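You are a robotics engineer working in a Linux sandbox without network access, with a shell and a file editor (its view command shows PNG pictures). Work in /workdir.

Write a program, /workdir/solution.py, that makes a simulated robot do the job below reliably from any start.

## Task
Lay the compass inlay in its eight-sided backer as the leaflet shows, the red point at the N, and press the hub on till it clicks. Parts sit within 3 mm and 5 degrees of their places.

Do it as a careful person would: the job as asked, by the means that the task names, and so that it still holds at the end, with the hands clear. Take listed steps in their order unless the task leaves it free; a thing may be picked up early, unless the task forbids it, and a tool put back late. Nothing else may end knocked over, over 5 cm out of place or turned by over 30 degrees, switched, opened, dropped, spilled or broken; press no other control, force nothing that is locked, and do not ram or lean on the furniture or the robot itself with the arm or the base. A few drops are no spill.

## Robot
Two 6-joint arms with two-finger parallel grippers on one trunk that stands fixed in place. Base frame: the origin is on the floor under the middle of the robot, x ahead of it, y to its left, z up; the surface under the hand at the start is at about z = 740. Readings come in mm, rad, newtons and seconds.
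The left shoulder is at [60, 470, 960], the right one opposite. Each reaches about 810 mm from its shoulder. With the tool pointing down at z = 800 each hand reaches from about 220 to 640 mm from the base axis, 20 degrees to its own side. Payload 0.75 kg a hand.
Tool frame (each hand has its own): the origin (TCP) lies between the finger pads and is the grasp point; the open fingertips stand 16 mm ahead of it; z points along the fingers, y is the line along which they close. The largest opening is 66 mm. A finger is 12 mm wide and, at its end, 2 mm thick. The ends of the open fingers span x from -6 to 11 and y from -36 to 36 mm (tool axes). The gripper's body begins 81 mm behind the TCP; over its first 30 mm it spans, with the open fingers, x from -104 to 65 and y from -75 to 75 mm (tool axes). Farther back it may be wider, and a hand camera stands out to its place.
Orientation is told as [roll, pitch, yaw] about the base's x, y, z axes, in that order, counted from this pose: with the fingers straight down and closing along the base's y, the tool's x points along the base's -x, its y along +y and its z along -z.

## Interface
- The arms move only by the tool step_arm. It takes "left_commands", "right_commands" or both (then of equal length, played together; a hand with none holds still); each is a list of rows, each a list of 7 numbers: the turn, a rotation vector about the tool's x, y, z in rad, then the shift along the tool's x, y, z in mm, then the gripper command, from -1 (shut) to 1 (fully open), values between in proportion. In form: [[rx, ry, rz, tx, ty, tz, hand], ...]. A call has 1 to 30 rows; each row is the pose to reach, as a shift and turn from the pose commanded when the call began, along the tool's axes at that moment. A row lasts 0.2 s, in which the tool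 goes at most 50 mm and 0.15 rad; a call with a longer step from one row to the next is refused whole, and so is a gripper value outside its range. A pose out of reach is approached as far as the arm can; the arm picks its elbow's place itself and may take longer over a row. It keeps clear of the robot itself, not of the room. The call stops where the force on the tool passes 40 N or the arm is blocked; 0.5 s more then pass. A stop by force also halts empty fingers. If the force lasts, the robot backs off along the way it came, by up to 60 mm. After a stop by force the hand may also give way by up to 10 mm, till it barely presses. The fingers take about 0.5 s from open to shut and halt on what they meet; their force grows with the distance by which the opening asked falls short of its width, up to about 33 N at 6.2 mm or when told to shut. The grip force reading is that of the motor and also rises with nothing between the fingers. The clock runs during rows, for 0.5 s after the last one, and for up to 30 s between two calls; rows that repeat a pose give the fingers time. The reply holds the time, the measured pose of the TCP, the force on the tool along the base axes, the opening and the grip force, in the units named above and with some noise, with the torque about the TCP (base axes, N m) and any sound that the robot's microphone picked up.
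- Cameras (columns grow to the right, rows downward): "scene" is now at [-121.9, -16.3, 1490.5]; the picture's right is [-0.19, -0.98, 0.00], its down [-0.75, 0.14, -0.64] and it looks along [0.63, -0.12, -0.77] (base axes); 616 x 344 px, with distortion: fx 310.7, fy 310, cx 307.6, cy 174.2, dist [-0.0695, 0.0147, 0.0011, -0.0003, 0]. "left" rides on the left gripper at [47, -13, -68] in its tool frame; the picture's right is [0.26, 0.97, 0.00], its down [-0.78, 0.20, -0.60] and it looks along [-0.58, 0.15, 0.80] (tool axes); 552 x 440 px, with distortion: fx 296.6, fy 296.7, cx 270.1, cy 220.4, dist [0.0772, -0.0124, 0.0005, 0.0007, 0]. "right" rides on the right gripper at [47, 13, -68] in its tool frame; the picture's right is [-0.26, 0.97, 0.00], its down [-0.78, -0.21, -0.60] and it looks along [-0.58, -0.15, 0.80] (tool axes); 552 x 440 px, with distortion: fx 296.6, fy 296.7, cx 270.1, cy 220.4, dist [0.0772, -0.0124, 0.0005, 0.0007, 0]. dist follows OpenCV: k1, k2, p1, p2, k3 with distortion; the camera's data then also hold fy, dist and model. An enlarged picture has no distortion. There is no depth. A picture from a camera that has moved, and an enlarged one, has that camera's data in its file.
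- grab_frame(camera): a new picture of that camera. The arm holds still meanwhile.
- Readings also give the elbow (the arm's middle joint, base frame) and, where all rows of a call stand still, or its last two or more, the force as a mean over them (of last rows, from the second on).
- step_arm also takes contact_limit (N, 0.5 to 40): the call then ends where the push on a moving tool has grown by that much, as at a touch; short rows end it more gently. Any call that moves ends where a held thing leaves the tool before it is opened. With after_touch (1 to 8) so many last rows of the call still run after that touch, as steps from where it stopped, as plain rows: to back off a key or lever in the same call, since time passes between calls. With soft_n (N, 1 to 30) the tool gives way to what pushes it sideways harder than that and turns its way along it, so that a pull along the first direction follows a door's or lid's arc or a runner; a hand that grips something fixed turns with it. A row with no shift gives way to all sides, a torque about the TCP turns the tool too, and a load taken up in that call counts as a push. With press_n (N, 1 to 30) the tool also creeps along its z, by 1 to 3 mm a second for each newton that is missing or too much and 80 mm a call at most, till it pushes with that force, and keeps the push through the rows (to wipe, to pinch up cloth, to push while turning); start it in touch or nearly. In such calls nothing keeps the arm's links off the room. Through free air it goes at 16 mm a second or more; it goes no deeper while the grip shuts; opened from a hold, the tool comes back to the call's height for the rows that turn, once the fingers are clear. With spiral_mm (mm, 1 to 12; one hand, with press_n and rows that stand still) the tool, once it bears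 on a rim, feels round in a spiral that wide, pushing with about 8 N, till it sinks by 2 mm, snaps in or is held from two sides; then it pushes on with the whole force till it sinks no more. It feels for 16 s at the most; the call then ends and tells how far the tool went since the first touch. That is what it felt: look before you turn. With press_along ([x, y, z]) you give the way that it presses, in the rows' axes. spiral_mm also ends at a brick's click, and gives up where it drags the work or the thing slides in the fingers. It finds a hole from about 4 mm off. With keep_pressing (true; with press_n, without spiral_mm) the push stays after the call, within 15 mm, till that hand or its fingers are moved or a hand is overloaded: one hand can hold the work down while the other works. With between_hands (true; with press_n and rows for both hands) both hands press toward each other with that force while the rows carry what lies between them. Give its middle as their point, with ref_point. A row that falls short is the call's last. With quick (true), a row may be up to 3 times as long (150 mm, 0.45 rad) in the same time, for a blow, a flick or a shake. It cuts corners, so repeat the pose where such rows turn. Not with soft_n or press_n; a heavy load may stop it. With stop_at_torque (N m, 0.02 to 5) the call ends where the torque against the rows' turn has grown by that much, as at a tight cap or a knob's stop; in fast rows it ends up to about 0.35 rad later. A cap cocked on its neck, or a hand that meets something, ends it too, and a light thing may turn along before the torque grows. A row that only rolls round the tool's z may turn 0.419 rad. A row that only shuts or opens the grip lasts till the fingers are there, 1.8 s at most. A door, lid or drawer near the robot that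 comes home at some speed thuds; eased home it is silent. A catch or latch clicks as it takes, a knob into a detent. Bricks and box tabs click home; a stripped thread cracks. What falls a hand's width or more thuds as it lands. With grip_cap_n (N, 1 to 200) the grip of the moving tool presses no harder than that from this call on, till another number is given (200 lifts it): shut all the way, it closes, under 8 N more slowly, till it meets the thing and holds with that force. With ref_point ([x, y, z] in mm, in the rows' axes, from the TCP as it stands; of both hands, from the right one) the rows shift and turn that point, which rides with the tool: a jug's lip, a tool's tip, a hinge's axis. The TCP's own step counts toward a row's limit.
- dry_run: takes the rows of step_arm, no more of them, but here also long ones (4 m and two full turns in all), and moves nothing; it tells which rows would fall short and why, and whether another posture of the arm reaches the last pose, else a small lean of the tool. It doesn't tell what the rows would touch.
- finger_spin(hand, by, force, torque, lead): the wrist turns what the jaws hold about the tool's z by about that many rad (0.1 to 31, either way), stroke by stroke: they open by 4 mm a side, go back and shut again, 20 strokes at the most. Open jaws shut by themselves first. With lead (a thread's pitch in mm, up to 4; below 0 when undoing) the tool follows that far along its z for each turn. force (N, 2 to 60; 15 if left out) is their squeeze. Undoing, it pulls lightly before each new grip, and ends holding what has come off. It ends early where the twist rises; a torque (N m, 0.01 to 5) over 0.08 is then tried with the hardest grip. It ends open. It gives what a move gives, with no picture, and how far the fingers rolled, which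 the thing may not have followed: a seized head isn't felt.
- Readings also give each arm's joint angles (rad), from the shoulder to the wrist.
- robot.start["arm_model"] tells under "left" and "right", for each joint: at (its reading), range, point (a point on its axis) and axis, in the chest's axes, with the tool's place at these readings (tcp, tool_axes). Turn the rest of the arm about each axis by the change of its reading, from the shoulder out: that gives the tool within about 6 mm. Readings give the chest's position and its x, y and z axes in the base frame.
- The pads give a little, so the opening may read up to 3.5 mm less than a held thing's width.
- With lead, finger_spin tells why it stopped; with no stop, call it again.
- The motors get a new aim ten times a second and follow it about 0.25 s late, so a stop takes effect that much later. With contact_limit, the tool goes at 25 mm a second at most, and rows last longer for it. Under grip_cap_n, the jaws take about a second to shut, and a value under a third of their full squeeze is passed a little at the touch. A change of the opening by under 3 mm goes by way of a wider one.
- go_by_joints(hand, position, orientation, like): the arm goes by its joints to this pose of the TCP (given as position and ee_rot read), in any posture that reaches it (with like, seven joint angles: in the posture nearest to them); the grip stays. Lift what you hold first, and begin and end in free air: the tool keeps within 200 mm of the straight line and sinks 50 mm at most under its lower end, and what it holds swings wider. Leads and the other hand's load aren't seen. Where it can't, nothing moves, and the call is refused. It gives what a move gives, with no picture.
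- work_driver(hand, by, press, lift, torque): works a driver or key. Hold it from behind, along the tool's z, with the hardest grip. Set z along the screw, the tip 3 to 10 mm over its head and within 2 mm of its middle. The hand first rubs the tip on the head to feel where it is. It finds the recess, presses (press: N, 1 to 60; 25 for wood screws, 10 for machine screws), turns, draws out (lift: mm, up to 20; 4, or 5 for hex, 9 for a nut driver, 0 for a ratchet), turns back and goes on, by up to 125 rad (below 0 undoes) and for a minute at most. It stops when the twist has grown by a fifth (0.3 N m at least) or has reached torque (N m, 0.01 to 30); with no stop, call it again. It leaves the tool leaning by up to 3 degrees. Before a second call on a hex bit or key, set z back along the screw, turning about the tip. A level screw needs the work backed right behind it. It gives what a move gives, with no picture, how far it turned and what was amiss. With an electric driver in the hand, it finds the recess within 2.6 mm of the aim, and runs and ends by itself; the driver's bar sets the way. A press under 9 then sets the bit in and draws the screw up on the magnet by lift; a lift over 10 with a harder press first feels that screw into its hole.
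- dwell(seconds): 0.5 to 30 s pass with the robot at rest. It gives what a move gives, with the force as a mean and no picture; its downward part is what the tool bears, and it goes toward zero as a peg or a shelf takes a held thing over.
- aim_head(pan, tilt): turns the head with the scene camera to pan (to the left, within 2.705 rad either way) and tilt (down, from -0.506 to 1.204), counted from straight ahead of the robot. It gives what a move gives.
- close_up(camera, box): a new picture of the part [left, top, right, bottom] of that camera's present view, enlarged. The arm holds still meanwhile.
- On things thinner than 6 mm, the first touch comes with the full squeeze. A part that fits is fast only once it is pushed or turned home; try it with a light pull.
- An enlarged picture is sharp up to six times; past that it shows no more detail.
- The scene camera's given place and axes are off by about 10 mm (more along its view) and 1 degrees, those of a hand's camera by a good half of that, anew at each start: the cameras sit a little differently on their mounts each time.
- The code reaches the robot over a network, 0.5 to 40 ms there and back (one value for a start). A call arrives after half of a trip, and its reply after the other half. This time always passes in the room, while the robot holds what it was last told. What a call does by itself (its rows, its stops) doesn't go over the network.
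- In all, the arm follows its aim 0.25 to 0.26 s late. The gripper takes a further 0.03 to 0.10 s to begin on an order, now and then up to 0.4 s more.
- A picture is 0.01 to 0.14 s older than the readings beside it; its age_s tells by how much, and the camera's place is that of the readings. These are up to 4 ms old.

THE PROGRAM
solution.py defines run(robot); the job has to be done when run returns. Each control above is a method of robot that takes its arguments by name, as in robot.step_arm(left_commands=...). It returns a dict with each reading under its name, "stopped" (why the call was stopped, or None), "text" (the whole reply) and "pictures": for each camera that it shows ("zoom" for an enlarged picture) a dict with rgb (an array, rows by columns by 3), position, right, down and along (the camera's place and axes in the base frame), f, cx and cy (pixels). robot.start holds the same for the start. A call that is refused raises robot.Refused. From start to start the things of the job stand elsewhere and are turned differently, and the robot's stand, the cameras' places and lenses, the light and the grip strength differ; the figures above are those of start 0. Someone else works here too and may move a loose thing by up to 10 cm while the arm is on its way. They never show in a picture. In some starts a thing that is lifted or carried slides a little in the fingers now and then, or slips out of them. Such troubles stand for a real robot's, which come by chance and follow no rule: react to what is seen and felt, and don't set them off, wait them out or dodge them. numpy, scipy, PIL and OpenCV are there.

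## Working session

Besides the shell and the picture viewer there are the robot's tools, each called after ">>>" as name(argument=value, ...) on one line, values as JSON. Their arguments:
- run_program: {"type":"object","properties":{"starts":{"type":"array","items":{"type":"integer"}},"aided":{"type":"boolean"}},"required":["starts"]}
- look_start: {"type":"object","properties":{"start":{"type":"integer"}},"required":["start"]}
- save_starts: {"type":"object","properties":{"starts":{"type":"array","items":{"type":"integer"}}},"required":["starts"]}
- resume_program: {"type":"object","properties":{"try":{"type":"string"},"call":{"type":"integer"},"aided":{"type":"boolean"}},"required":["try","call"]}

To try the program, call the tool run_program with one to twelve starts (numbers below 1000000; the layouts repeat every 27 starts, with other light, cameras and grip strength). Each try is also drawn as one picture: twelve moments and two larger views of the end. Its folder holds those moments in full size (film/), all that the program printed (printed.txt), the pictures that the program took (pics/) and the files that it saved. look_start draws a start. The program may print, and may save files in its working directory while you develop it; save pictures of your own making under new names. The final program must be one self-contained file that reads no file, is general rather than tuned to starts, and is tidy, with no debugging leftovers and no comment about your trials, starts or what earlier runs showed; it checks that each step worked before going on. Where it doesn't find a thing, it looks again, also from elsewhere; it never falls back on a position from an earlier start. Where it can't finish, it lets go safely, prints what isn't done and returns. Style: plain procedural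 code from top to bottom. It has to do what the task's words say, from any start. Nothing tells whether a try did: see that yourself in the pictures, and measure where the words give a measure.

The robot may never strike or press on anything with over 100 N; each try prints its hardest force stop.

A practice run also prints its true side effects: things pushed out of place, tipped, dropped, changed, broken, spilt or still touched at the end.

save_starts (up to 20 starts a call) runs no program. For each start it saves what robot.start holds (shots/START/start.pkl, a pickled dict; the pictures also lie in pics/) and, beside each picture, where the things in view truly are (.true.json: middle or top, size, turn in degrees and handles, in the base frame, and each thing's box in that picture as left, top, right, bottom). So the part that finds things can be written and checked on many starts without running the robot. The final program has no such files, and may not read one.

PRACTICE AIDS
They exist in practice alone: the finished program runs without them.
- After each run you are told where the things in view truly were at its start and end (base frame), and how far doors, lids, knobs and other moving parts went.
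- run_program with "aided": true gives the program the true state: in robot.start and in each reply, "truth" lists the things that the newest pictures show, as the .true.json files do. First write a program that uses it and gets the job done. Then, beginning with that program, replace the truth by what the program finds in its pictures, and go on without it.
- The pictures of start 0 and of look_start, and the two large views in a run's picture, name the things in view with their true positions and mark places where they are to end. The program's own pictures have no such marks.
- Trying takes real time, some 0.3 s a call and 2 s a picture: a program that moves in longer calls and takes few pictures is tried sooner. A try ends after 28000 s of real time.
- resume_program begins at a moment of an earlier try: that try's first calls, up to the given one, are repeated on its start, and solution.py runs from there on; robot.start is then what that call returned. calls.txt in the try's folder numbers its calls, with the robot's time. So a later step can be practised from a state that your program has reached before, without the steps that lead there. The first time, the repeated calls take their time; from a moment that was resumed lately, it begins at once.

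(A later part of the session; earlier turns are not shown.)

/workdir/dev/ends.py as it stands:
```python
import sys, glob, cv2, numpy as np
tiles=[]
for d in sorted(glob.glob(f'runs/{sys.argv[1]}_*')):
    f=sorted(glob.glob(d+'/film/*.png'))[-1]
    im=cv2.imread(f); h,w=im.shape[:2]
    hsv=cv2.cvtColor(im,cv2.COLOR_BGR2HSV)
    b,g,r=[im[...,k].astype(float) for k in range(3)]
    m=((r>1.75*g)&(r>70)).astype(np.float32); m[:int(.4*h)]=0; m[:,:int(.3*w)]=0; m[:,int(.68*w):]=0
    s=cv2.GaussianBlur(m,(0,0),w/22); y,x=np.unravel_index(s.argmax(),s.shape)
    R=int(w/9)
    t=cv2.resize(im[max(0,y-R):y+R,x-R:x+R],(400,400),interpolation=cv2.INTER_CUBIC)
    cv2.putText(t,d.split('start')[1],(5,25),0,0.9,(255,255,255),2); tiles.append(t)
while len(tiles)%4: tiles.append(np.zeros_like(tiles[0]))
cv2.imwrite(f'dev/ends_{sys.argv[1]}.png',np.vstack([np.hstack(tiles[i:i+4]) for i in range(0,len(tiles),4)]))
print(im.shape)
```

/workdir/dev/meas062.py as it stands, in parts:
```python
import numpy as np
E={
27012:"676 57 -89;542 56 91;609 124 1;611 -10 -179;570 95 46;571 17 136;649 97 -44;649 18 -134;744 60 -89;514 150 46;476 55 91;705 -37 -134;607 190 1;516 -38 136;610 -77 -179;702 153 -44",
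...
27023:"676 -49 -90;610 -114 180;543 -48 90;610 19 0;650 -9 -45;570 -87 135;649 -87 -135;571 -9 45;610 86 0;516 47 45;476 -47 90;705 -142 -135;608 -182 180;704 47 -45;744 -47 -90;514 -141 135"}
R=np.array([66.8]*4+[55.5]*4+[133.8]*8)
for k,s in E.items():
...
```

View /workdir/pics/a.png

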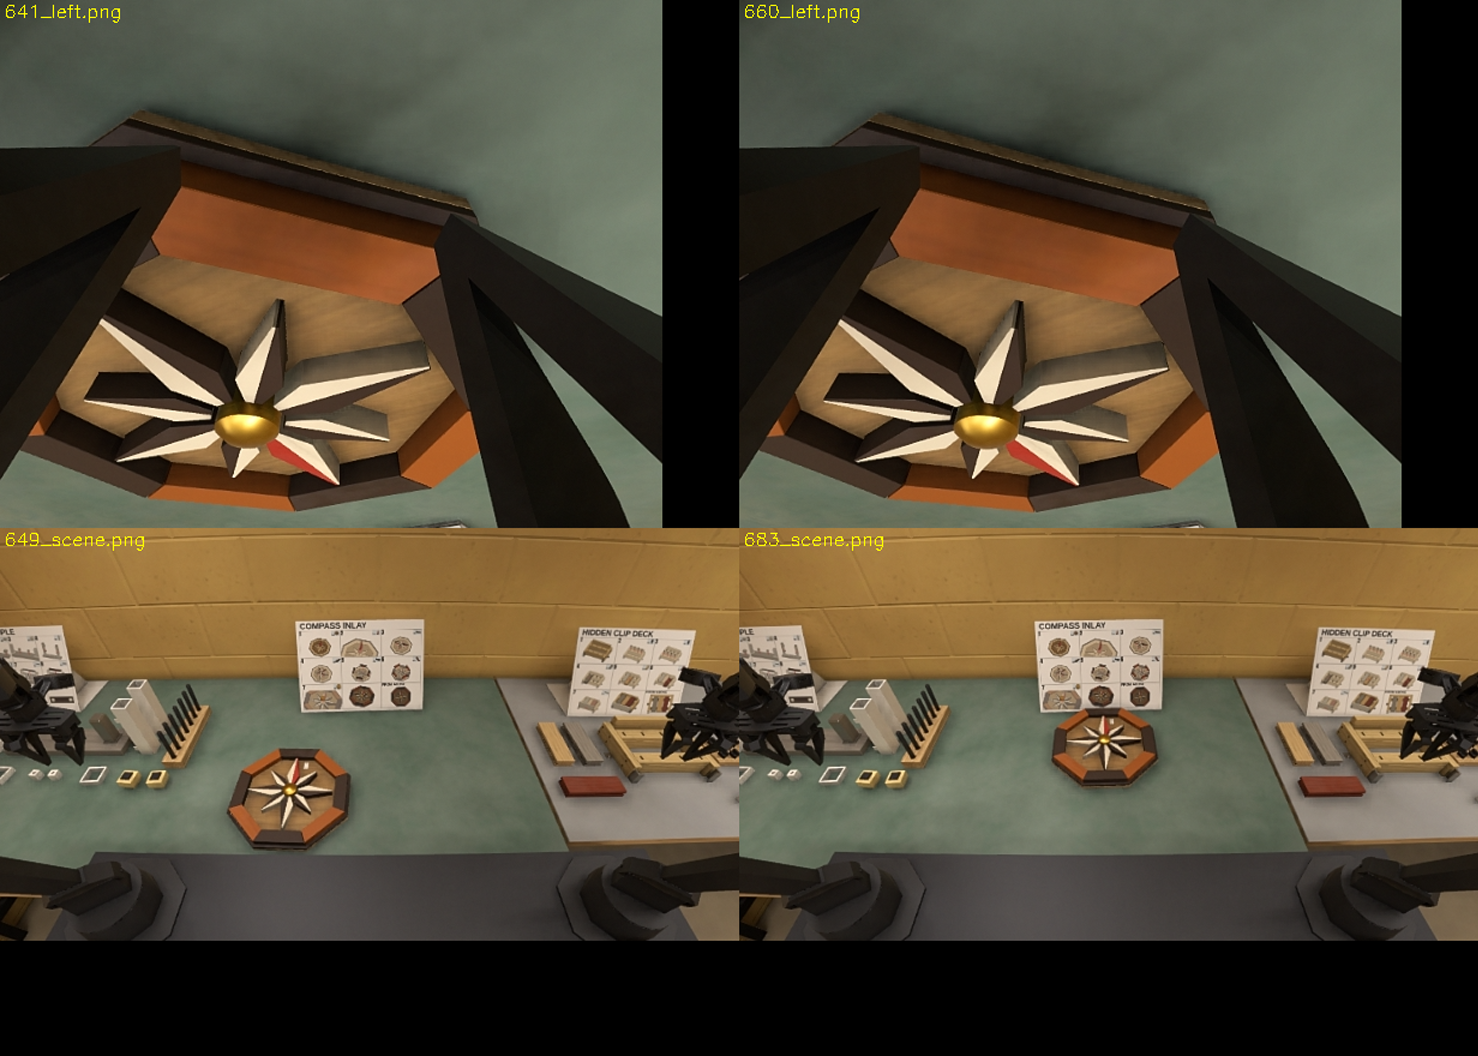

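>>> run_program(starts=[27024,27025,27026,27027,27028,27029,27030,27031,27032,27033,27034,27035])

```text
start 27024: the program ran to its end; ended at 1644 s after 631 calls; force stops 0; side effects: none; picture: runs/063_start27024/film.png
truly, at the start (base frame, mm): north point middle [607.0, 164.0, 751.0], turned -76.0 degrees; long point middle [673.0, 226.0, 751.0], turned -94.0 degrees; long point middle [668.0, 305.0, 751.0], turned -89.0 degrees; long point middle [486.0, 438.0, 751.0], turned -23.0 degrees; short point middle [350.0, 148.0, 751.0], turned -145.0 degrees; short point middle [446.0, 218.0, 751.0], turned -108.0 degrees; short point middle [499.0, 309.0, 751.0], turned 115.0 degrees; short point middle [271.0, 243.0, 751.0], turned -2.0 degrees; brown border piece middle [343.0, -224.0, 751.0], turned -71.0 degrees; orange border piece middle [683.0, -340.0, 751.0], turned 5.0 degrees; brown border piece middle [455.0, -303.0, 751.0], turned -146.0 degrees; orange border piece middle [620.0, -512.0, 751.0], turned -141.0 degrees; brown border piece middle [448.0, -424.0, 751.0], turned 159.0 degrees; orange border piece middle [658.0, -271.0, 751.0], turned -9.0 degrees; brown border piece middle [620.0, -421.0, 751.0], turned 7.0 degrees; orange border piece middle [377.0, -519.0, 751.0], turned -160.0 degrees
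truly, at the end (base frame, mm): north point middle [640.0, -31.0, 763.0], turned -89.0 degrees; long point middle [575.0, -98.0, 763.0], turned -179.0 degrees; long point middle [506.0, -33.0, 763.0], turned 91.0 degrees; long point middle [572.0, 36.0, 763.0], turned 1.0 degrees; short point middle [612.0, 8.0, 763.0], turned -44.0 degrees; short point middle [613.0, -70.0, 763.0], turned -134.0 degrees; short point middle [535.0, -72.0, 763.0], turned 136.0 degrees; short point middle [533.0, 7.0, 763.0], turned 46.0 degrees; brown border piece middle [707.0, -28.0, 763.0], turned -89.0 degrees; orange border piece middle [477.0, 62.0, 763.0], turned 46.0 degrees; brown border piece middle [571.0, 102.0, 763.0], turned 1.0 degrees; orange border piece middle [670.0, -124.0, 763.0], turned -134.0 degrees; brown border piece middle [440.0, -33.0, 763.0], turned 91.0 degrees; orange border piece middle [665.0, 65.0, 763.0], turned -44.0 degrees; brown border piece middle [574.0, -166.0, 763.0], turned -179.0 degrees; orange border piece middle [480.0, -127.0, 763.0], turned 136.0 degrees
Trouble: stopped in row 7 (right hand): the held thing left the tool
The inlay is laid and the hub has clicked on; the backer stands 21 mm from where it stood.

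start 27025: the program ran to its end; ended at 1486 s after 599 calls; force stops 0; side effects: none; picture: runs/063_start27025/film.png
truly, at the start (base frame, mm): north point middle [612.0, 263.0, 751.0], turned -107.0 degrees; long point middle [653.0, 328.0, 751.0], turned -91.0 degrees; long point middle [660.0, 427.0, 751.0], turned -103.0 degrees; long point middle [490.0, 556.0, 751.0], turned 93.0 degrees; short point middle [467.0, 252.0, 751.0], turned -92.0 degrees; short point middle [376.0, 316.0, 751.0], turned 45.0 degrees; short point middle [548.0, 399.0, 751.0], turned -130.0 degrees; short point middle [456.0, 481.0, 751.0], turned 137.0 degrees; brown border piece middle [477.0, -183.0, 751.0], turned 150.0 degrees; orange border piece middle [645.0, -227.0, 751.0], turned -2.0 degrees; brown border piece middle [485.0, -296.0, 751.0], turned -8.0 degrees; orange border piece middle [304.0, -276.0, 751.0], turned 109.0 degrees; brown border piece middle [337.0, -75.0, 751.0], turned -125.0 degrees; orange border piece middle [639.0, -147.0, 751.0], turned -2.0 degrees; brown border piece middle [689.0, -309.0, 751.0], turned -11.0 degrees; orange border piece middle [542.0, -418.0, 751.0], turned -98.0 degrees
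truly, at the end (base frame, mm): north point middle [626.0, 59.0, 763.0], turned -89.0 degrees; long point middle [562.0, -8.0, 763.0], turned -179.0 degrees; long point middle [492.0, 56.0, 763.0], turned 91.0 degrees; long point middle [558.0, 125.0, 763.0], turned 1.0 degrees; short point middle [521.0, 18.0, 763.0], turned 136.0 degrees; short point middle [598.0, 98.0, 763.0], turned -44.0 degrees; short point middle [600.0, 20.0, 763.0], turned -134.0 degrees; short point middle [519.0, 96.0, 763.0], turned 46.0 degrees; brown border piece middle [556.0, 192.0, 763.0], turned 1.0 degrees; orange border piece middle [467.0, -38.0, 763.0], turned 136.0 degrees; brown border piece middle [426.0, 56.0, 763.0], turned 91.0 degrees; orange border piece middle [651.0, 155.0, 763.0], turned -44.0 degrees; brown border piece middle [694.0, 62.0, 763.0], turned -89.0 degrees; orange border piece middle [463.0, 150.0, 763.0], turned 46.0 degrees; brown border piece middle [562.0, -76.0, 763.0], turned -179.0 degrees; orange border piece middle [657.0, -35.0, 763.0], turned -134.0 degrees
Trouble: the north piece isn't where it was
The inlay is laid and the hub has clicked on; the backer stands 8 mm from where it stood.

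start 27026: the program ran to its end; ended at 2015 s after 830 calls; force stops 0; side effects: none; picture: runs/063_start27026/film.png
truly, at the start (base frame, mm): north point middle [668.0, 152.0, 751.0], turned -82.0 degrees; long point middle [709.0, 212.0, 751.0], turned -97.0 degrees; long point middle [692.0, 272.0, 751.0], turned -88.0 degrees; long point middle [724.0, 366.0, 751.0], turned -117.0 degrees; short point middle [567.0, 166.0, 751.0], turned -96.0 degrees; short point middle [583.0, 230.0, 751.0], turned -78.0 degrees; short point middle [371.0, 220.0, 751.0], turned -171.0 degrees; short point middle [431.0, 307.0, 751.0], turned 88.0 degrees; brown border piece middle [330.0, -115.0, 751.0], turned 83.0 degrees; orange border piece middle [513.0, -310.0, 751.0], turned -151.0 degrees; brown border piece middle [532.0, -395.0, 751.0], turned 5.0 degrees; orange border piece middle [607.0, -493.0, 751.0], turned 172.0 degrees; brown border piece middle [298.0, -281.0, 751.0], turned -53.0 degrees; orange border piece middle [667.0, -274.0, 751.0], turned -24.0 degrees; brown border piece middle [765.0, -396.0, 751.0], turned -163.0 degrees; orange border piece middle [408.0, -435.0, 751.0], turned 86.0 degrees
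truly, at the end (base frame, mm): north point middle [679.0, -45.0, 763.0], turned -89.0 degrees; long point middle [614.0, -112.0, 763.0], turned -179.0 degrees; long point middle [612.0, 22.0, 763.0], turned 1.0 degrees; long point middle [545.0, -46.0, 763.0], turned 91.0 degrees; short point middle [652.0, -84.0, 763.0], turned -134.0 degrees; short point middle [573.0, -85.0, 763.0], turned 136.0 degrees; short point middle [651.0, -6.0, 763.0], turned -44.0 degrees; short point middle [573.0, -7.0, 763.0], turned 46.0 degrees; brown border piece middle [746.0, -43.0, 763.0], turned -89.0 degrees; orange border piece middle [705.0, 51.0, 763.0], turned -44.0 degrees; brown border piece middle [479.0, -46.0, 763.0], turned 91.0 degrees; orange border piece middle [709.0, -138.0, 763.0], turned -134.0 degrees; brown border piece middle [610.0, 88.0, 763.0], turned 1.0 degrees; orange border piece middle [517.0, 48.0, 763.0], turned 46.0 degrees; brown border piece middle [613.0, -179.0, 763.0], turned -179.0 degrees; orange border piece middle [518.0, -140.0, 763.0], turned 136.0 degrees
Trouble: stopped in row 7 (left hand): the held thing left the tool
Trouble: stopped in row 2 (left hand): the held thing left the tool
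Trouble: stopped in row 20 (left hand): the held thing left the tool
Trouble: stopped in row 7 (left hand): the held thing left the tool
Trouble: stopped in row 7 (left hand): the held thing left the tool
Trouble: the fingers missed the long piece
The inlay is laid and the hub has clicked on; the backer stands 4 mm from where it stood.

start 27027: the program ran to its end; ended at 1485 s after 584 calls; force stops 0; side effects: none; picture: runs/063_start27027/film.png
truly, at the start (base frame, mm): north point middle [675.0, 211.0, 751.0], turned -83.0 degrees; long point middle [564.0, 268.0, 751.0], turned -93.0 degrees; long point middle [745.0, 279.0, 751.0], turned -95.0 degrees; long point middle [560.0, 447.0, 751.0], turned -107.0 degrees; short point middle [456.0, 222.0, 751.0], turned -113.0 degrees; short point middle [507.0, 319.0, 751.0], turned 92.0 degrees; short point middle [350.0, 299.0, 751.0], turned -4.0 degrees; short point middle [456.0, 415.0, 751.0], turned -94.0 degrees; brown border piece middle [455.0, -208.0, 751.0], turned 167.0 degrees; orange border piece middle [715.0, -280.0, 751.0], turned -2.0 degrees; brown border piece middle [492.0, -368.0, 751.0], turned -1.0 degrees; orange border piece middle [639.0, -431.0, 751.0], turned 31.0 degrees; brown border piece middle [405.0, -283.0, 751.0], turned 11.0 degrees; orange border piece middle [654.0, -202.0, 751.0], turned -8.0 degrees; brown border piece middle [657.0, -342.0, 751.0], turned 3.0 degrees; orange border piece middle [336.0, -387.0, 751.0], turned -161.0 degrees
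truly, at the end (base frame, mm): north point middle [626.0, 6.0, 763.0], turned -90.0 degrees; long point middle [492.0, 5.0, 763.0], turned 90.0 degrees; long point middle [560.0, -61.0, 763.0], turned -180.0 degrees; long point middle [559.0, 73.0, 763.0], turned 0.0 degrees; short point middle [520.0, 44.0, 763.0], turned 45.0 degrees; short point middle [599.0, -33.0, 763.0], turned -135.0 degrees; short point middle [599.0, 45.0, 763.0], turned -45.0 degrees; short point middle [520.0, -34.0, 763.0], turned 135.0 degrees; brown border piece middle [693.0, 8.0, 763.0], turned -90.0 degrees; orange border piece middle [465.0, -89.0, 763.0], turned 135.0 degrees; brown border piece middle [426.0, 5.0, 763.0], turned 90.0 degrees; orange border piece middle [655.0, -88.0, 763.0], turned -135.0 degrees; brown border piece middle [558.0, 139.0, 763.0], turned 1.0 degrees; orange border piece middle [652.0, 102.0, 763.0], turned -45.0 degrees; brown border piece middle [559.0, -128.0, 763.0], turned -180.0 degrees; orange border piece middle [464.0, 100.0, 763.0], turned 45.0 degrees
The inlay is laid and the hub has clicked on; the backer stands 6 mm from where it stood.

start 27028: the program ran to its end; ended at 1563 s after 592 calls; force stops 0; side effects: none; picture: runs/063_start27028/film.png
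truly, at the start (base frame, mm): north point middle [568.0, 206.0, 751.0], turned -93.0 degrees; long point middle [644.0, 281.0, 751.0], turned -95.0 degrees; long point middle [624.0, 345.0, 751.0], turned -87.0 degrees; long point middle [653.0, 457.0, 751.0], turned -161.0 degrees; short point middle [428.0, 230.0, 751.0], turned -94.0 degrees; short point middle [505.0, 346.0, 751.0], turned -121.0 degrees; short point middle [329.0, 239.0, 751.0], turned 163.0 degrees; short point middle [519.0, 438.0, 751.0], turned -112.0 degrees; brown border piece middle [469.0, -223.0, 751.0], turned 7.0 degrees; orange border piece middle [621.0, -240.0, 751.0], turned -2.0 degrees; brown border piece middle [320.0, -125.0, 751.0], turned -52.0 degrees; orange border piece middle [375.0, -411.0, 751.0], turned 174.0 degrees; brown border piece middle [472.0, -279.0, 751.0], turned 1.0 degrees; orange border piece middle [319.0, -262.0, 751.0], turned 176.0 degrees; brown border piece middle [659.0, -375.0, 751.0], turned -71.0 degrees; orange border piece middle [568.0, -445.0, 751.0], turned 77.0 degrees
truly, at the end (base frame, mm): north point middle [636.0, 14.0, 763.0], turned -90.0 degrees; long point middle [569.0, 82.0, 763.0], turned 0.0 degrees; long point middle [502.0, 14.0, 763.0], turned 90.0 degrees; long point middle [570.0, -52.0, 763.0], turned -180.0 degrees; short point middle [608.0, -25.0, 763.0], turned -135.0 degrees; short point middle [530.0, -25.0, 763.0], turned 135.0 degrees; short point middle [609.0, 54.0, 763.0], turned -45.0 degrees; short point middle [530.0, 53.0, 763.0], turned 45.0 degrees; brown border piece middle [569.0, 148.0, 763.0], turned 0.0 degrees; orange border piece middle [475.0, 109.0, 763.0], turned 45.0 degrees;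 brown border piece middle [703.0, 16.0, 763.0], turned -90.0 degrees; orange border piece middle [474.0, -80.0, 763.0], turned 135.0 degrees; brown border piece middle [435.0, 15.0, 763.0], turned 90.0 degrees; orange border piece middle [663.0, 109.0, 763.0], turned -45.0 degrees; brown border piece middle [568.0, -120.0, 763.0], turned -180.0 degrees; orange border piece middle [665.0, -79.0, 763.0], turned -135.0 degrees
The inlay is laid and the hub has clicked on; the backer stands 16 mm from where it stood.

start 27029: the program ran to its end; ended at 1480 s after 586 calls; force stops 0; side effects: none; picture: runs/063_start27029/film.png
truly, at the start (base frame, mm): north point middle [625.0, 220.0, 751.0], turned -78.0 degrees; long point middle [585.0, 282.0, 751.0], turned -92.0 degrees; long point middle [724.0, 310.0, 751.0], turned -63.0 degrees; long point middle [530.0, 404.0, 751.0], turned -94.0 degrees; short point middle [506.0, 190.0, 751.0], turned -86.0 degrees; short point middle [414.0, 294.0, 751.0], turned 174.0 degrees; short point middle [486.0, 282.0, 751.0], turned -111.0 degrees; short point middle [330.0, 317.0, 751.0], turned -59.0 degrees; brown border piece middle [316.0, -49.0, 751.0], turned -86.0 degrees; orange border piece middle [669.0, -275.0, 751.0], turned 5.0 degrees; brown border piece middle [508.0, -269.0, 751.0], turned -5.0 degrees; orange border piece middle [546.0, -449.0, 751.0], turned 93.0 degrees; brown border piece middle [289.0, -219.0, 751.0], turned 112.0 degrees; orange border piece middle [614.0, -191.0, 751.0], turned 2.0 degrees; brown border piece middle [706.0, -388.0, 751.0], turned -97.0 degrees; orange border piece middle [325.0, -343.0, 751.0], turned -31.0 degrees
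truly, at the end (base frame, mm): north point middle [625.0, 7.0, 763.0], turned -90.0 degrees; long point middle [559.0, 74.0, 763.0], turned 0.0 degrees; long point middle [559.0, -59.0, 763.0], turned -180.0 degrees; long point middle [492.0, 7.0, 763.0], turned 90.0 degrees; short point middle [520.0, -32.0, 763.0], turned 135.0 degrees; short point middle [598.0, 47.0, 763.0], turned -45.0 degrees; short point middle [598.0, -32.0, 763.0], turned -135.0 degrees; short point middle [519.0, 46.0, 763.0], turned 45.0 degrees; brown border piece middle [693.0, 9.0, 763.0], turned -90.0 degrees; orange border piece middle [464.0, -87.0, 763.0], turned 135.0 degrees; brown border piece middle [425.0, 7.0, 763.0], turned 90.0 degrees; orange border piece middle [654.0, -87.0, 763.0], turned -135.0 degrees; brown border piece middle [558.0, 141.0, 763.0], turned 0.0 degrees; orange border piece middle [464.0, 101.0, 763.0], turned 45.0 degrees; brown border piece middle [558.0, -127.0, 763.0], turned -180.0 degrees; orange border piece middle [652.0, 103.0, 763.0], turned -45.0 degrees
The inlay is laid and the hub has clicked on; the backer stands 8 mm from where it stood.

start 27030: the program ran to its end; ended at 1682 s after 637 calls; force stops 0; side effects: none; picture: runs/063_start27030/film.png
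truly, at the start (base frame, mm): north point middle [624.0, 158.0, 751.0], turned -84.0 degrees; long point middle [654.0, 224.0, 751.0], turned -95.0 degrees; long point middle [561.0, 291.0, 751.0], turned 87.0 degrees; long point middle [551.0, 428.0, 751.0], turned 121.0 degrees; short point middle [503.0, 171.0, 751.0], turned -90.0 degrees; short point middle [399.0, 142.0, 751.0], turned -88.0 degrees; short point middle [387.0, 278.0, 751.0], turned 119.0 degrees; short point middle [460.0, 332.0, 751.0], turned 14.0 degrees; brown border piece middle [560.0, -249.0, 751.0], turned 179.0 degrees; orange border piece middle [743.0, -300.0, 751.0], turned -4.0 degrees; brown border piece middle [322.0, -268.0, 751.0], turned 141.0 degrees; orange border piece middle [649.0, -457.0, 751.0], turned 6.0 degrees; brown border piece middle [677.0, -533.0, 751.0], turned -158.0 degrees; orange border piece middle [550.0, -315.0, 751.0], turned 179.0 degrees; brown border piece middle [720.0, -361.0, 751.0], turned 5.0 degrees; orange border piece middle [429.0, -437.0, 751.0], turned 5.0 degrees
truly, at the end (base frame, mm): north point middle [634.0, -39.0, 763.0], turned -90.0 degrees; long point middle [568.0, -106.0, 763.0], turned -180.0 degrees; long point middle [567.0, 28.0, 763.0], turned 0.0 degrees; long point middle [500.0, -40.0, 763.0], turned 90.0 degrees; short point middle [607.0, -78.0, 763.0], turned -135.0 degrees; short point middle [607.0, 0.0, 763.0], turned -45.0 degrees; short point middle [529.0, -79.0, 763.0], turned 135.0 degrees; short point middle [528.0, 0.0, 763.0], turned 45.0 degrees; brown border piece middle [566.0, 95.0, 763.0], turned 1.0 degrees; orange border piece middle [473.0, -134.0, 763.0], turned 135.0 degrees; brown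 border piece middle [701.0, -37.0, 763.0], turned -90.0 degrees; orange border piece middle [664.0, -133.0, 763.0], turned -135.0 degrees; brown border piece middle [567.0, -173.0, 763.0], turned -180.0 degrees; orange border piece middle [661.0, 57.0, 763.0], turned -45.0 degrees; brown border piece middle [434.0, -40.0, 763.0], turned 90.0 degrees; orange border piece middle [472.0, 55.0, 763.0], turned 45.0 degrees
The inlay is laid and the hub has clicked on; the backer stands 12 mm from where it stood.

start 27031: the program ran to its end; ended at 1529 s after 620 calls; force stops 0; side effects: none; picture: runs/063_start27031/film.png
truly, at the start (base frame, mm): north point middle [646.0, 211.0, 751.0], turned -99.0 degrees; long point middle [645.0, 294.0, 751.0], turned -93.0 degrees; long point middle [759.0, 369.0, 751.0], turned -92.0 degrees; long point middle [580.0, 468.0, 751.0], turned 28.0 degrees; short point middle [495.0, 218.0, 751.0], turned -85.0 degrees; short point middle [518.0, 273.0, 751.0], turned -80.0 degrees; short point middle [478.0, 338.0, 751.0], turned -71.0 degrees; short point middle [373.0, 439.0, 751.0], turned -34.0 degrees; brown border piece middle [451.0, -223.0, 751.0], turned 165.0 degrees; orange border piece middle [629.0, -265.0, 751.0], turned 2.0 degrees; brown border piece middle [471.0, -297.0, 751.0], turned 3.0 degrees; orange border piece middle [579.0, -448.0, 751.0], turned 124.0 degrees; brown border piece middle [301.0, -375.0, 751.0], turned -37.0 degrees; orange border piece middle [639.0, -206.0, 751.0], turned -4.0 degrees; brown border piece middle [706.0, -340.0, 751.0], turned 5.0 degrees; orange border piece middle [301.0, -89.0, 751.0], turned -68.0 degrees
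truly, at the end (base frame, mm): north point middle [630.0, 8.0, 763.0], turned -89.0 degrees; long point middle [496.0, 7.0, 763.0], turned 91.0 degrees; long point middle [565.0, -59.0, 763.0], turned -179.0 degrees; long point middle [563.0, 75.0, 763.0], turned 1.0 degrees; short point middle [603.0, 48.0, 763.0], turned -44.0 degrees; short point middle [525.0, -32.0, 763.0], turned 136.0 degrees; short point middle [603.0, -31.0, 763.0], turned -134.0 degrees; short point middle [524.0, 47.0, 763.0], turned 46.0 degrees; brown border piece middle [697.0, 11.0, 763.0], turned -89.0 degrees; orange border piece middle [470.0, -87.0, 763.0], turned 136.0 degrees; brown border piece middle [562.0, 142.0, 763.0], turned 1.0 degrees; orange border piece middle [660.0, -85.0, 763.0], turned -134.0 degrees; brown border piece middle [430.0, 7.0, 763.0], turned 90.0 degrees; orange border piece middle [468.0, 102.0, 763.0], turned 46.0 degrees; brown border piece middle [564.0, -126.0, 763.0], turned -179.0 degrees; orange border piece middle [656.0, 104.0, 763.0], turned -44.0 degrees
Trouble: the long piece isn't where it was
Trouble: stopped in row 7 (right hand): the held thing left the tool
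The inlay is laid and the hub has clicked on; the backer stands 8 mm from where it stood.

start 27032: the program ran to its end; ended at 1787 s after 707 calls; force stops 1, the hardest at 40 N; side effects: none; picture: runs/063_start27032/film.png
truly, at the start (base frame, mm): north point middle [577.0, 170.0, 751.0], turned -84.0 degrees; long point middle [668.0, 239.0, 751.0], turned -113.0 degrees; long point middle [599.0, 372.0, 751.0], turned 58.0 degrees; long point middle [750.0, 358.0, 751.0], turned 171.0 degrees; short point middle [422.0, 141.0, 751.0], turned -95.0 degrees; short point middle [414.0, 218.0, 751.0], turned -86.0 degrees; short point middle [438.0, 295.0, 751.0], turned -79.0 degrees; short point middle [400.0, 368.0, 751.0], turned 61.0 degrees; brown border piece middle [468.0, -257.0, 751.0], turned 10.0 degrees; orange border piece middle [689.0, -350.0, 751.0], turned 14.0 degrees; brown border piece middle [472.0, -395.0, 751.0], turned 1.0 degrees; orange border piece middle [647.0, -532.0, 751.0], turned -174.0 degrees; brown border piece middle [416.0, -324.0, 751.0], turned -6.0 degrees; orange border piece middle [741.0, -249.0, 751.0], turned -3.0 degrees; brown border piece middle [641.0, -445.0, 751.0], turned -26.0 degrees; orange border piece middle [499.0, -478.0, 751.0], turned -2.0 degrees
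truly, at the end (base frame, mm): north point middle [639.0, -34.0, 763.0], turned -89.0 degrees; long point middle [506.0, -36.0, 763.0], turned 91.0 degrees; long point middle [572.0, 33.0, 763.0], turned 1.0 degrees; long point middle [575.0, -101.0, 763.0], turned -179.0 degrees; short point middle [533.0, 4.0, 763.0], turned 46.0 degrees; short point middle [612.0, 5.0, 763.0], turned -44.0 degrees; short point middle [613.0, -73.0, 763.0], turned -134.0 degrees; short point middle [535.0, -75.0, 763.0], turned 136.0 degrees; brown border piece middle [707.0, -31.0, 763.0], turned -89.0 degrees; orange border piece middle [476.0, 58.0, 763.0], turned 46.0 degrees; brown border piece middle [439.0, -37.0, 763.0], turned 91.0 degrees; orange border piece middle [671.0, -126.0, 763.0], turned -134.0 degrees; brown border piece middle [569.0, 99.0, 763.0], turned 1.0 degrees; orange border piece middle [665.0, 62.0, 763.0], turned -44.0 degrees; brown border piece middle [575.0, -169.0, 763.0], turned -179.0 degrees; orange border piece middle [480.0, -130.0, 763.0], turned 136.0 degrees
Trouble: the short piece isn't where it was
Trouble: stopped in row 12 (right hand): the held thing left the tool
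Trouble: stopped in row 7 (left hand): the held thing left the tool
Trouble: stopped in row 3 (left hand): the force on the tool passed its limit at 40 N (the readings are from after the stop)
The inlay is laid and the hub has clicked on; the backer stands 18 mm from where it stood.

start 27033: the program ran to its end; ended at 1484 s after 578 calls; force stops 1, the hardest at 40 N; side effects: none; picture: runs/063_start27033/film.png
truly, at the start (base frame, mm): north point middle [666.0, 197.0, 751.0], turned -91.0 degrees; long point middle [671.0, 253.0, 751.0], turned -89.0 degrees; long point middle [705.0, 368.0, 751.0], turned -155.0 degrees; long point middle [631.0, 519.0, 751.0], turned -88.0 degrees; short point middle [503.0, 209.0, 751.0], turned -119.0 degrees; short point middle [462.0, 286.0, 751.0], turned -78.0 degrees; short point middle [597.0, 333.0, 751.0], turned -86.0 degrees; short point middle [415.0, 450.0, 751.0], turned 156.0 degrees; brown border piece middle [318.0, -71.0, 751.0], turned -20.0 degrees; orange border piece middle [633.0, -285.0, 751.0], turned 171.0 degrees; brown border piece middle [466.0, -346.0, 751.0], turned 23.0 degrees; orange border piece middle [599.0, -449.0, 751.0], turned 100.0 degrees; brown border piece middle [384.0, -235.0, 751.0], turned -154.0 degrees; orange border piece middle [650.0, -213.0, 751.0], turned 4.0 degrees; brown border piece middle [623.0, -343.0, 751.0], turned 0.0 degrees; orange border piece middle [429.0, -471.0, 751.0], turned 28.0 degrees
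truly, at the end (base frame, mm): north point middle [631.0, 11.0, 763.0], turned -88.0 degrees; long point middle [497.0, 7.0, 763.0], turned 92.0 degrees; long point middle [567.0, -57.0, 763.0], turned -178.0 degrees; long point middle [562.0, 77.0, 763.0], turned 2.0 degrees; short point middle [603.0, 50.0, 763.0], turned -43.0 degrees; short point middle [526.0, -31.0, 763.0], turned 137.0 degrees; short point middle [604.0, -28.0, 763.0], turned -133.0 degrees; short point middle [524.0, 47.0, 763.0], turned 47.0 degrees; brown border piece middle [698.0, 15.0, 763.0], turned -88.0 degrees; orange border piece middle [467.0, 101.0, 763.0], turned 47.0 degrees; brown border piece middle [431.0, 6.0, 763.0], turned 92.0 degrees; orange border piece middle [662.0, -82.0, 763.0], turned -133.0 degrees; brown border piece middle [559.0, 143.0, 763.0], turned 2.0 degrees; orange border piece middle [655.0, 108.0, 763.0], turned -43.0 degrees; brown border piece middle [567.0, -124.0, 763.0], turned -178.0 degrees; orange border piece middle [472.0, -87.0, 763.0], turned 137.0 degrees
Trouble: stopped in row 3 (left hand): the force on the tool passed its limit at 40 N (the readings are from after the stop)
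The inlay is laid and the hub has clicked on; the backer stands 10 mm from where it stood.

start 27034: the program ran to its end; ended at 1507 s after 597 calls; force stops 0; side effects: none; picture: runs/063_start27034/film.png
truly, at the start (base frame, mm): north point middle [640.0, 200.0, 751.0], turned -91.0 degrees; long point middle [732.0, 257.0, 751.0], turned -85.0 degrees; long point middle [705.0, 351.0, 751.0], turned -109.0 degrees; long point middle [727.0, 459.0, 751.0], turned -136.0 degrees; short point middle [428.0, 214.0, 751.0], turned -108.0 degrees; short point middle [568.0, 263.0, 751.0], turned -113.0 degrees; short point middle [517.0, 348.0, 751.0], turned -106.0 degrees; short point middle [415.0, 420.0, 751.0], turned -86.0 degrees; brown border piece middle [321.0, -1.0, 751.0], turned 111.0 degrees; orange border piece middle [509.0, -282.0, 751.0], turned -68.0 degrees; brown border piece middle [498.0, -486.0, 751.0], turned -158.0 degrees; orange border piece middle [657.0, -455.0, 751.0], turned 58.0 degrees; brown border piece middle [323.0, -224.0, 751.0], turned -114.0 degrees; orange border piece middle [705.0, -264.0, 751.0], turned -162.0 degrees; brown border piece middle [634.0, -333.0, 751.0], turned -3.0 degrees; orange border piece middle [522.0, -404.0, 751.0], turned -10.0 degrees
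truly, at the end (base frame, mm): north point middle [631.0, 9.0, 763.0], turned -90.0 degrees; long point middle [565.0, -57.0, 763.0], turned -180.0 degrees; long point middle [565.0, 76.0, 763.0], turned 0.0 degrees; long point middle [497.0, 9.0, 763.0], turned 90.0 degrees; short point middle [604.0, 48.0, 763.0], turned -45.0 degrees; short point middle [525.0, 48.0, 763.0], turned 45.0 degrees; short point middle [604.0, -30.0, 763.0], turned -135.0 degrees; short point middle [525.0, -31.0, 763.0], turned 135.0 degrees; brown border piece middle [699.0, 10.0, 763.0], turned -90.0 degrees; orange border piece middle [658.0, 104.0, 763.0], turned -45.0 degrees; brown border piece middle [564.0, -125.0, 763.0], turned -180.0 degrees; orange border piece middle [661.0, -85.0, 763.0], turned -135.0 degrees; brown border piece middle [564.0, 143.0, 763.0], turned 0.0 degrees; orange border piece middle [470.0, 104.0, 763.0], turned 45.0 degrees; brown border piece middle [431.0, 9.0, 763.0], turned 90.0 degrees; orange border piece middle [470.0, -85.0, 763.0], turned 135.0 degrees
The inlay is laid and the hub has clicked on; the backer stands 9 mm from where it stood.

start 27035: the program ran to its end; ended at 1499 s after 585 calls; force stops 0; side effects: none; picture: runs/063_start27035/film.png
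truly, at the start (base frame, mm): north point middle [592.0, 273.0, 751.0], turned -90.0 degrees; long point middle [637.0, 330.0, 751.0], turned -100.0 degrees; long point middle [668.0, 432.0, 751.0], turned -80.0 degrees; long point middle [592.0, 542.0, 751.0], turned -97.0 degrees; short point middle [442.0, 263.0, 751.0], turned -85.0 degrees; short point middle [346.0, 280.0, 751.0], turned 114.0 degrees; short point middle [493.0, 377.0, 751.0], turned -175.0 degrees; short point middle [338.0, 476.0, 751.0], turned 176.0 degrees; brown border piece middle [322.0, -187.0, 751.0], turned -83.0 degrees; orange border piece middle [657.0, -220.0, 751.0], turned 4.0 degrees; brown border piece middle [473.0, -304.0, 751.0], turned 2.0 degrees; orange border piece middle [725.0, -375.0, 751.0], turned 21.0 degrees; brown border piece middle [426.0, -204.0, 751.0], turned 125.0 degrees; orange border piece middle [654.0, -157.0, 751.0], turned 2.0 degrees; brown border piece middle [642.0, -299.0, 751.0], turned 6.0 degrees; orange border piece middle [526.0, -405.0, 751.0], turned 44.0 degrees
truly, at the end (base frame, mm): north point middle [623.0, 53.0, 763.0], turned -90.0 degrees; long point middle [489.0, 53.0, 763.0], turned 90.0 degrees; long point middle [557.0, -13.0, 763.0], turned -180.0 degrees; long point middle [556.0, 121.0, 763.0], turned 0.0 degrees; short point middle [517.0, 14.0, 763.0], turned 135.0 degrees; short point middle [517.0, 93.0, 763.0], turned 45.0 degrees; short point middle [595.0, 15.0, 763.0], turned -135.0 degrees; short point middle [596.0, 93.0, 763.0], turned -45.0 degrees; brown border piece middle [690.0, 55.0, 763.0], turned -90.0 degrees; orange border piece middle [461.0, 148.0, 763.0], turned 45.0 degrees; brown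 border piece middle [422.0, 53.0, 763.0], turned 90.0 degrees; orange border piece middle [652.0, -41.0, 763.0], turned -135.0 degrees; brown border piece middle [555.0, 187.0, 763.0], turned 0.0 degrees; orange border piece middle [650.0, 149.0, 763.0], turned -45.0 degrees; brown border piece middle [556.0, -80.0, 763.0], turned -180.0 degrees; orange border piece middle [462.0, -41.0, 763.0], turned 135.0 degrees
The inlay is laid and the hub has clicked on; the backer stands 7 mm from where it stood.
```

```bash
cd /workdir; python dev/ends.py 063; python - <<'EOF'
import re
src=open('dev/meas062.py').read()
E='''E={
27024:"640 -31 -89;575 -98 -179;506 -33 91;572 36 1;612 8 -44;613 -70 -134;535 -72 136;533 7 46;707 -28 -89;477 62 46;571 102 1;670 -124 -134;440 -33 91;665 65 -44;574 -166 -179;480 -127 136",
27025:"626 59 -89;562 -8 -179;492 56 91;558 125 1;521 18 136;598 98 -44;600 20 -134;519 96 46;556 192 1;467 -38 136;426 56 91;651 155 -44;694 62 -89;463 150 46;562 -76 -179;657 -35 -134",
27026:"679 -45 -89;614 -112 -179;612 22 1;545 -46 91;652 -84 -134;573 -85 136;651 -6 -44;573 -7 46;746 -43 -89;705 51 -44;479 -46 91;709 -138 -134;610 88 1;517 48 46;613 -179 -179;518 -140 136",
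27027:"626 6 -90;492 5 90;560 -61 -180;559 73 0;520 44 45;599 -33 -135;599 45 -45;520 -34 135;693 8 -90;465 -89 135;426 5 90;655 -88 -135;558 139 1;652 102 -45;559 -128 -180;464 100 45",
27028:"636 14 -90;569 82 0;502 14 90;570 -52 -180;608 -25 -135;530 -25 135;609 54 -45;530 53 45;569 148 0;475 109 45;703 16 -90;474 -80 135;435 15 90;663 109 -45;568 -120 -180;665 -79 -135",
27029:"625 7 -90;559 74 0;559 -59 -180;492 7 90;520 -32 135;598 47 -45;598 -32 -135;519 46 45;693 9 -90;464 -87 135;425 7 90;654 -87 -135;558 141 0;464 101 45;558 -127 -180;652 103 -45",
27030:"634 -39 -90;568 -106 -180;567 28 0;500 -40 90;607 -78 -135;607 0 -45;529 -79 135;528 0 45;566 95 1;473 -134 135;701 -37 -90;664 -133 -135;567 -173 -180;661 57 -45;434 -40 90;472 55 45",
27031:"630 8 -89;496 7 91;565 -59 -179;563 75 1;603 48 -44;525 -32 136;603 -31 -134;524 47 46;697 11 -89;470 -87 136;562 142 1;660 -85 -134;430 7 90;468 102 46;564 -126 -179;656 104 -44",
27032:"639 -34 -89;506 -36 91;572 33 1;575 -101 -179;533 4 46;612 5 -44;613 -73 -134;535 -75 136;707 -31 -89;476 58 46;439 -37 91;671 -126 -134;569 99 1;665 62 -44;575 -169 -179;480 -130 136",
27033:"631 11 -88;497 7 92;567 -57 -178;562 77 2;603 50 -43;526 -31 137;604 -28 -133;524 47 47;698 15 -88;467 101 47;431 6 92;662 -82 -133;559 143 2;655 108 -43;567 -124 -178;472 -87 137",
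27034:"631 9 -90;565 -57 -180;565 76 0;497 9 90;604 48 -45;525 48 45;604 -30 -135;525 -31 135;699 10 -90;658 104 -45;564 -125 -180;661 -85 -135;564 143 0;470 104 45;431 9 90;470 -85 135",
27035:"623 53 -90;489 53 90;557 -13 -180;556 121 0;517 14 135;517 93 45;595 15 -135;596 93 -45;690 55 -90;461 148 45;422 53 90;652 -41 -135;555 187 0;650 149 -45;556 -80 -180;462 -41 135"}
'''
exec('import numpy as np\n'+E+src[src.index('R=np.array'):])
EOF
cat runs/06[23]_*/printed.txt | sed -E 's/row [0-9]+ \([a-z]+ hand\)/row/; s/stands [0-9]+ mm/stands N mm/; s/the [a-z]+ piece/the piece/' | sort | uniq -c
cmp solution.py runs/063_start27035/solution.py && cmp solution.py runs/062_start27012/solution.py && echo same
grep -n -i -E "open\(|imwrite|pickle|truth|debug|start [0-9]" solution.py
for s in 27032 27033; do echo $s; tail -70 runs/063_start$s/calls.txt | grep -v close_up | awk '{printf "%s:%s:%s ", $1,$2,substr($4,1,4)}'; echo; done
```

```text
(400, 640, 3)
27024 centre [573. -31.] turn 1.0 worst mm 1.7 worst deg 0.0 slots ok True
27025 centre [560.  58.] turn 1.4 worst mm 1.2 worst deg 0.4 slots ok True
27026 centre [612. -45.] turn 0.6 worst mm 1.3 worst deg 0.4 slots ok True
27027 centre [559.   6.] turn 0.4 worst mm 1.3 worst deg 0.6 slots ok True
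27028 centre [569.  15.] turn 0.1 worst mm 1.5 worst deg 0.1 slots ok True
27029 centre [559.   7.] turn 0.2 worst mm 1.3 worst deg 0.2 slots ok True
27030 centre [567. -39.] turn 0.4 worst mm 1.4 worst deg 0.6 slots ok True
27031 centre [564.   8.] turn 0.6 worst mm 1.3 worst deg 0.6 slots ok True
27032 centre [573. -34.] turn 1.2 worst mm 1.8 worst deg 0.2 slots ok True
27033 centre [564.  10.] turn 1.8 worst mm 1.3 worst deg 0.2 slots ok True
27034 centre [565.   9.] turn 0.1 worst mm 1.6 worst deg 0.1 slots ok True
27035 centre [556.  54.] turn 0.2 worst mm 1.0 worst deg 0.2 slots ok True
     24 The inlay is laid and the hub has clicked on; the backer stands N mm from where it stood.
      3 Trouble: stopped in row: the force on the tool passed its limit at 40 N (the readings are from after the stop)
     14 Trouble: stopped in row: the held thing left the tool
      1 Trouble: the fingers missed the piece
      9 Trouble: the piece isn't where it was
same
27032
638:1671.0:step 639:1673.6:step 640:1675.0:step 641:1679.3:step 642:1679.3:grab 643:1685.8:step 644:1687.7:go_b 645:1687.7:grab 654:1695.4:step 655:1696.5:step 656:1696.5:grab 657:1699.8:step 658:1703.0:step 659:1705.9:step 660:1706.8:step 661:1707.8:step 662:1709.9:step 663:1713.7:step 664:1715.6:go_b 665:1715.6:grab 674:1723.6:step 675:1724.7:step 676:1724.7:grab 677:1728.1:step 678:1731.2:step 679:1734.2:step 680:1737.1:step 681:1740.0:step 682:1742.9:step 683:1745.8:step 684:1748.8:step 685:1751.7:step 686:1754.6:step 687:1757.5:step 688:1760.5:step 689:1763.4:step 690:1766.3:step 691:1769.2:step 692:1772.2:step 693:1775.1:step 694:1776.4:step 695:1777.6:step 696:1779.3:step 697:1785.1:step 698:1787.0:go_b 699:1787.0:grab 
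27033
509:1373.6:step 510:1375.3:step 511:1376.5:step 512:1379.0:step 513:1380.4:step 514:1384.9:step 515:1384.9:grab 516:1390.5:step 517:1392.3:go_b 518:1392.3:grab 527:1399.9:step 528:1401.0:step 529:1401.0:grab 530:1404.3:step 531:1407.5:step 532:1410.4:step 533:1411.5:step 534:1412.4:step 535:1414.5:step 536:1418.3:step 537:1420.1:go_b 538:1420.1:grab 547:1428.1:step 548:1429.2:step 549:1429.3:grab 550:1432.5:step 551:1435.6:step 552:1438.5:step 553:1441.4:step 554:1444.3:step 555:1447.2:step 556:1450.2:step 557:1453.1:step 558:1456.0:step 559:1458.9:step 560:1461.8:step 561:1464.7:step 562:1467.7:step 563:1470.6:step 564:1473.5:step 565:1474.8:step 566:1475.9:step 567:1477.4:step 568:1482.4:step 569:1484.3:go_b 570:1484.3:grab 
```

View /workdir/dev/ends_063.png

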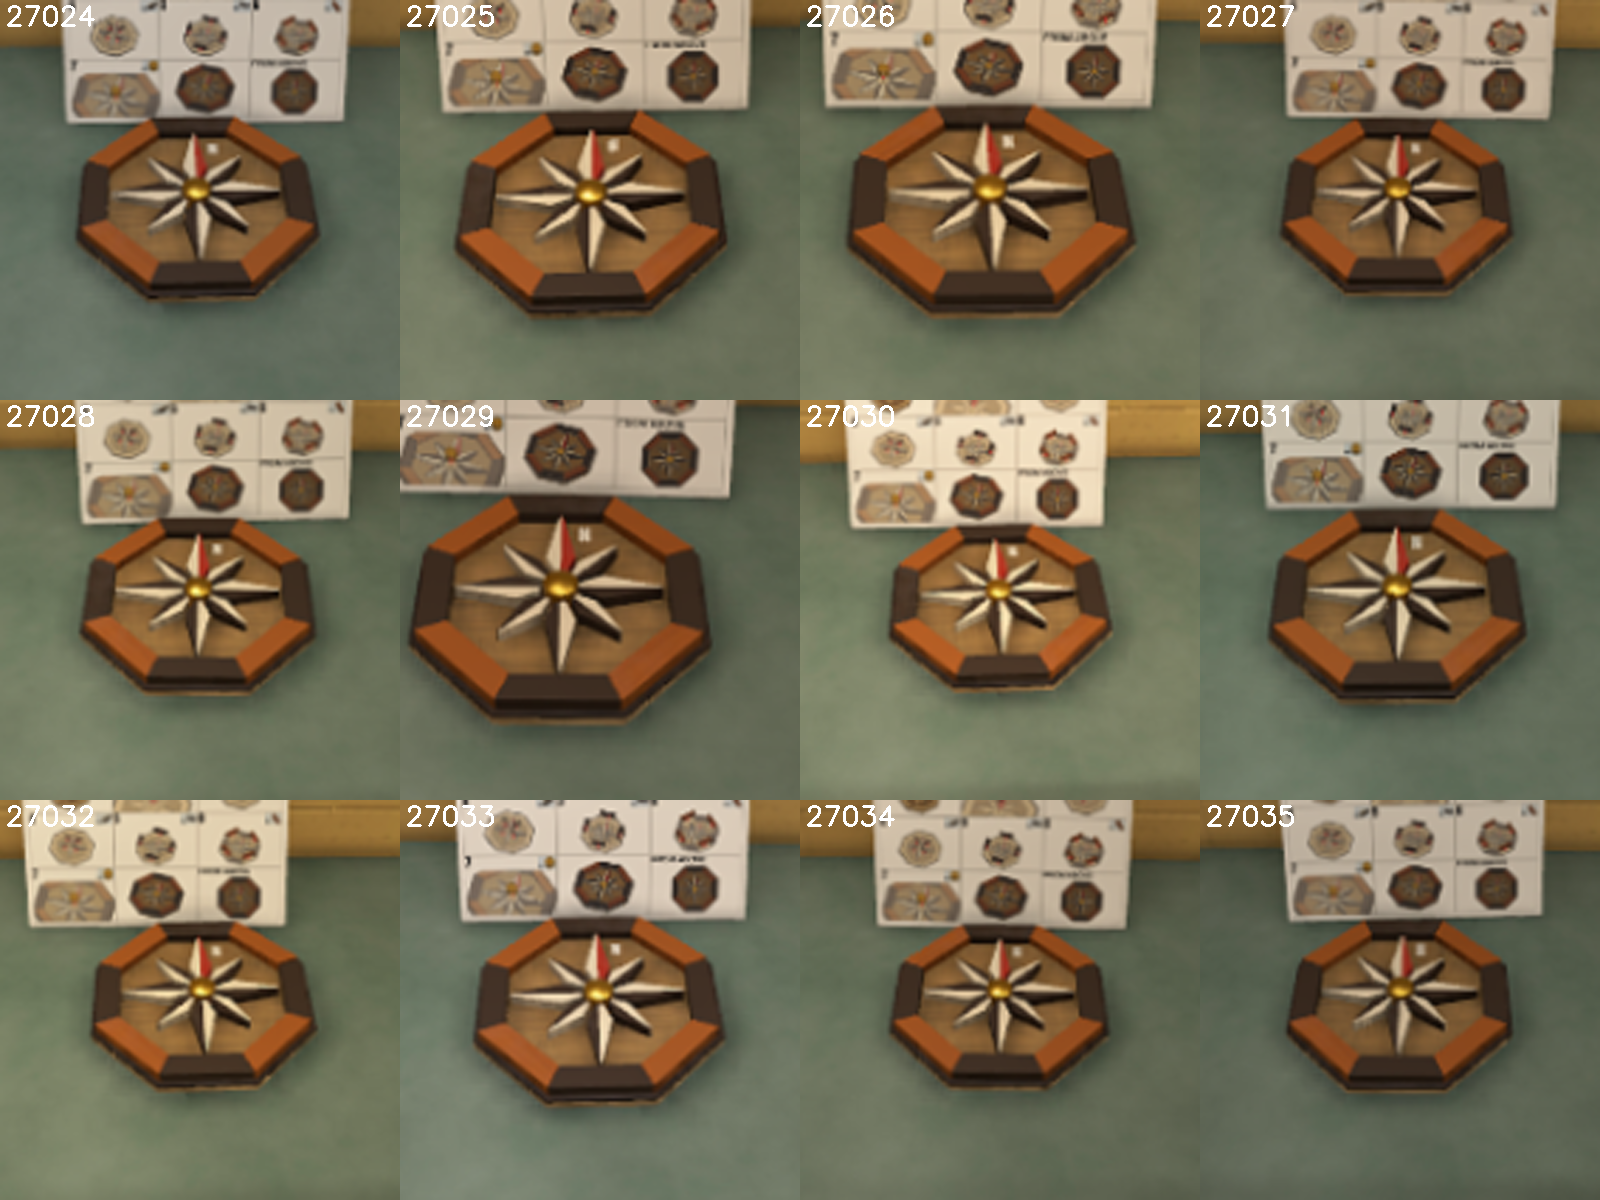

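```bash
cd /workdir; for d in runs/062_* runs/063_*; do cmp -s solution.py $d/solution.py && echo same || echo "DIFFERENT $d"; done | sort | uniq -c; grep -l "left the tool" runs/06[23]_*/printed.txt | wc -l; grep -h -o "stands [0-9]* mm" runs/06[23]_*/printed.txt | sort -k2 -n | tail -1
```

```text
     24 same
8
stands 35 mm
```

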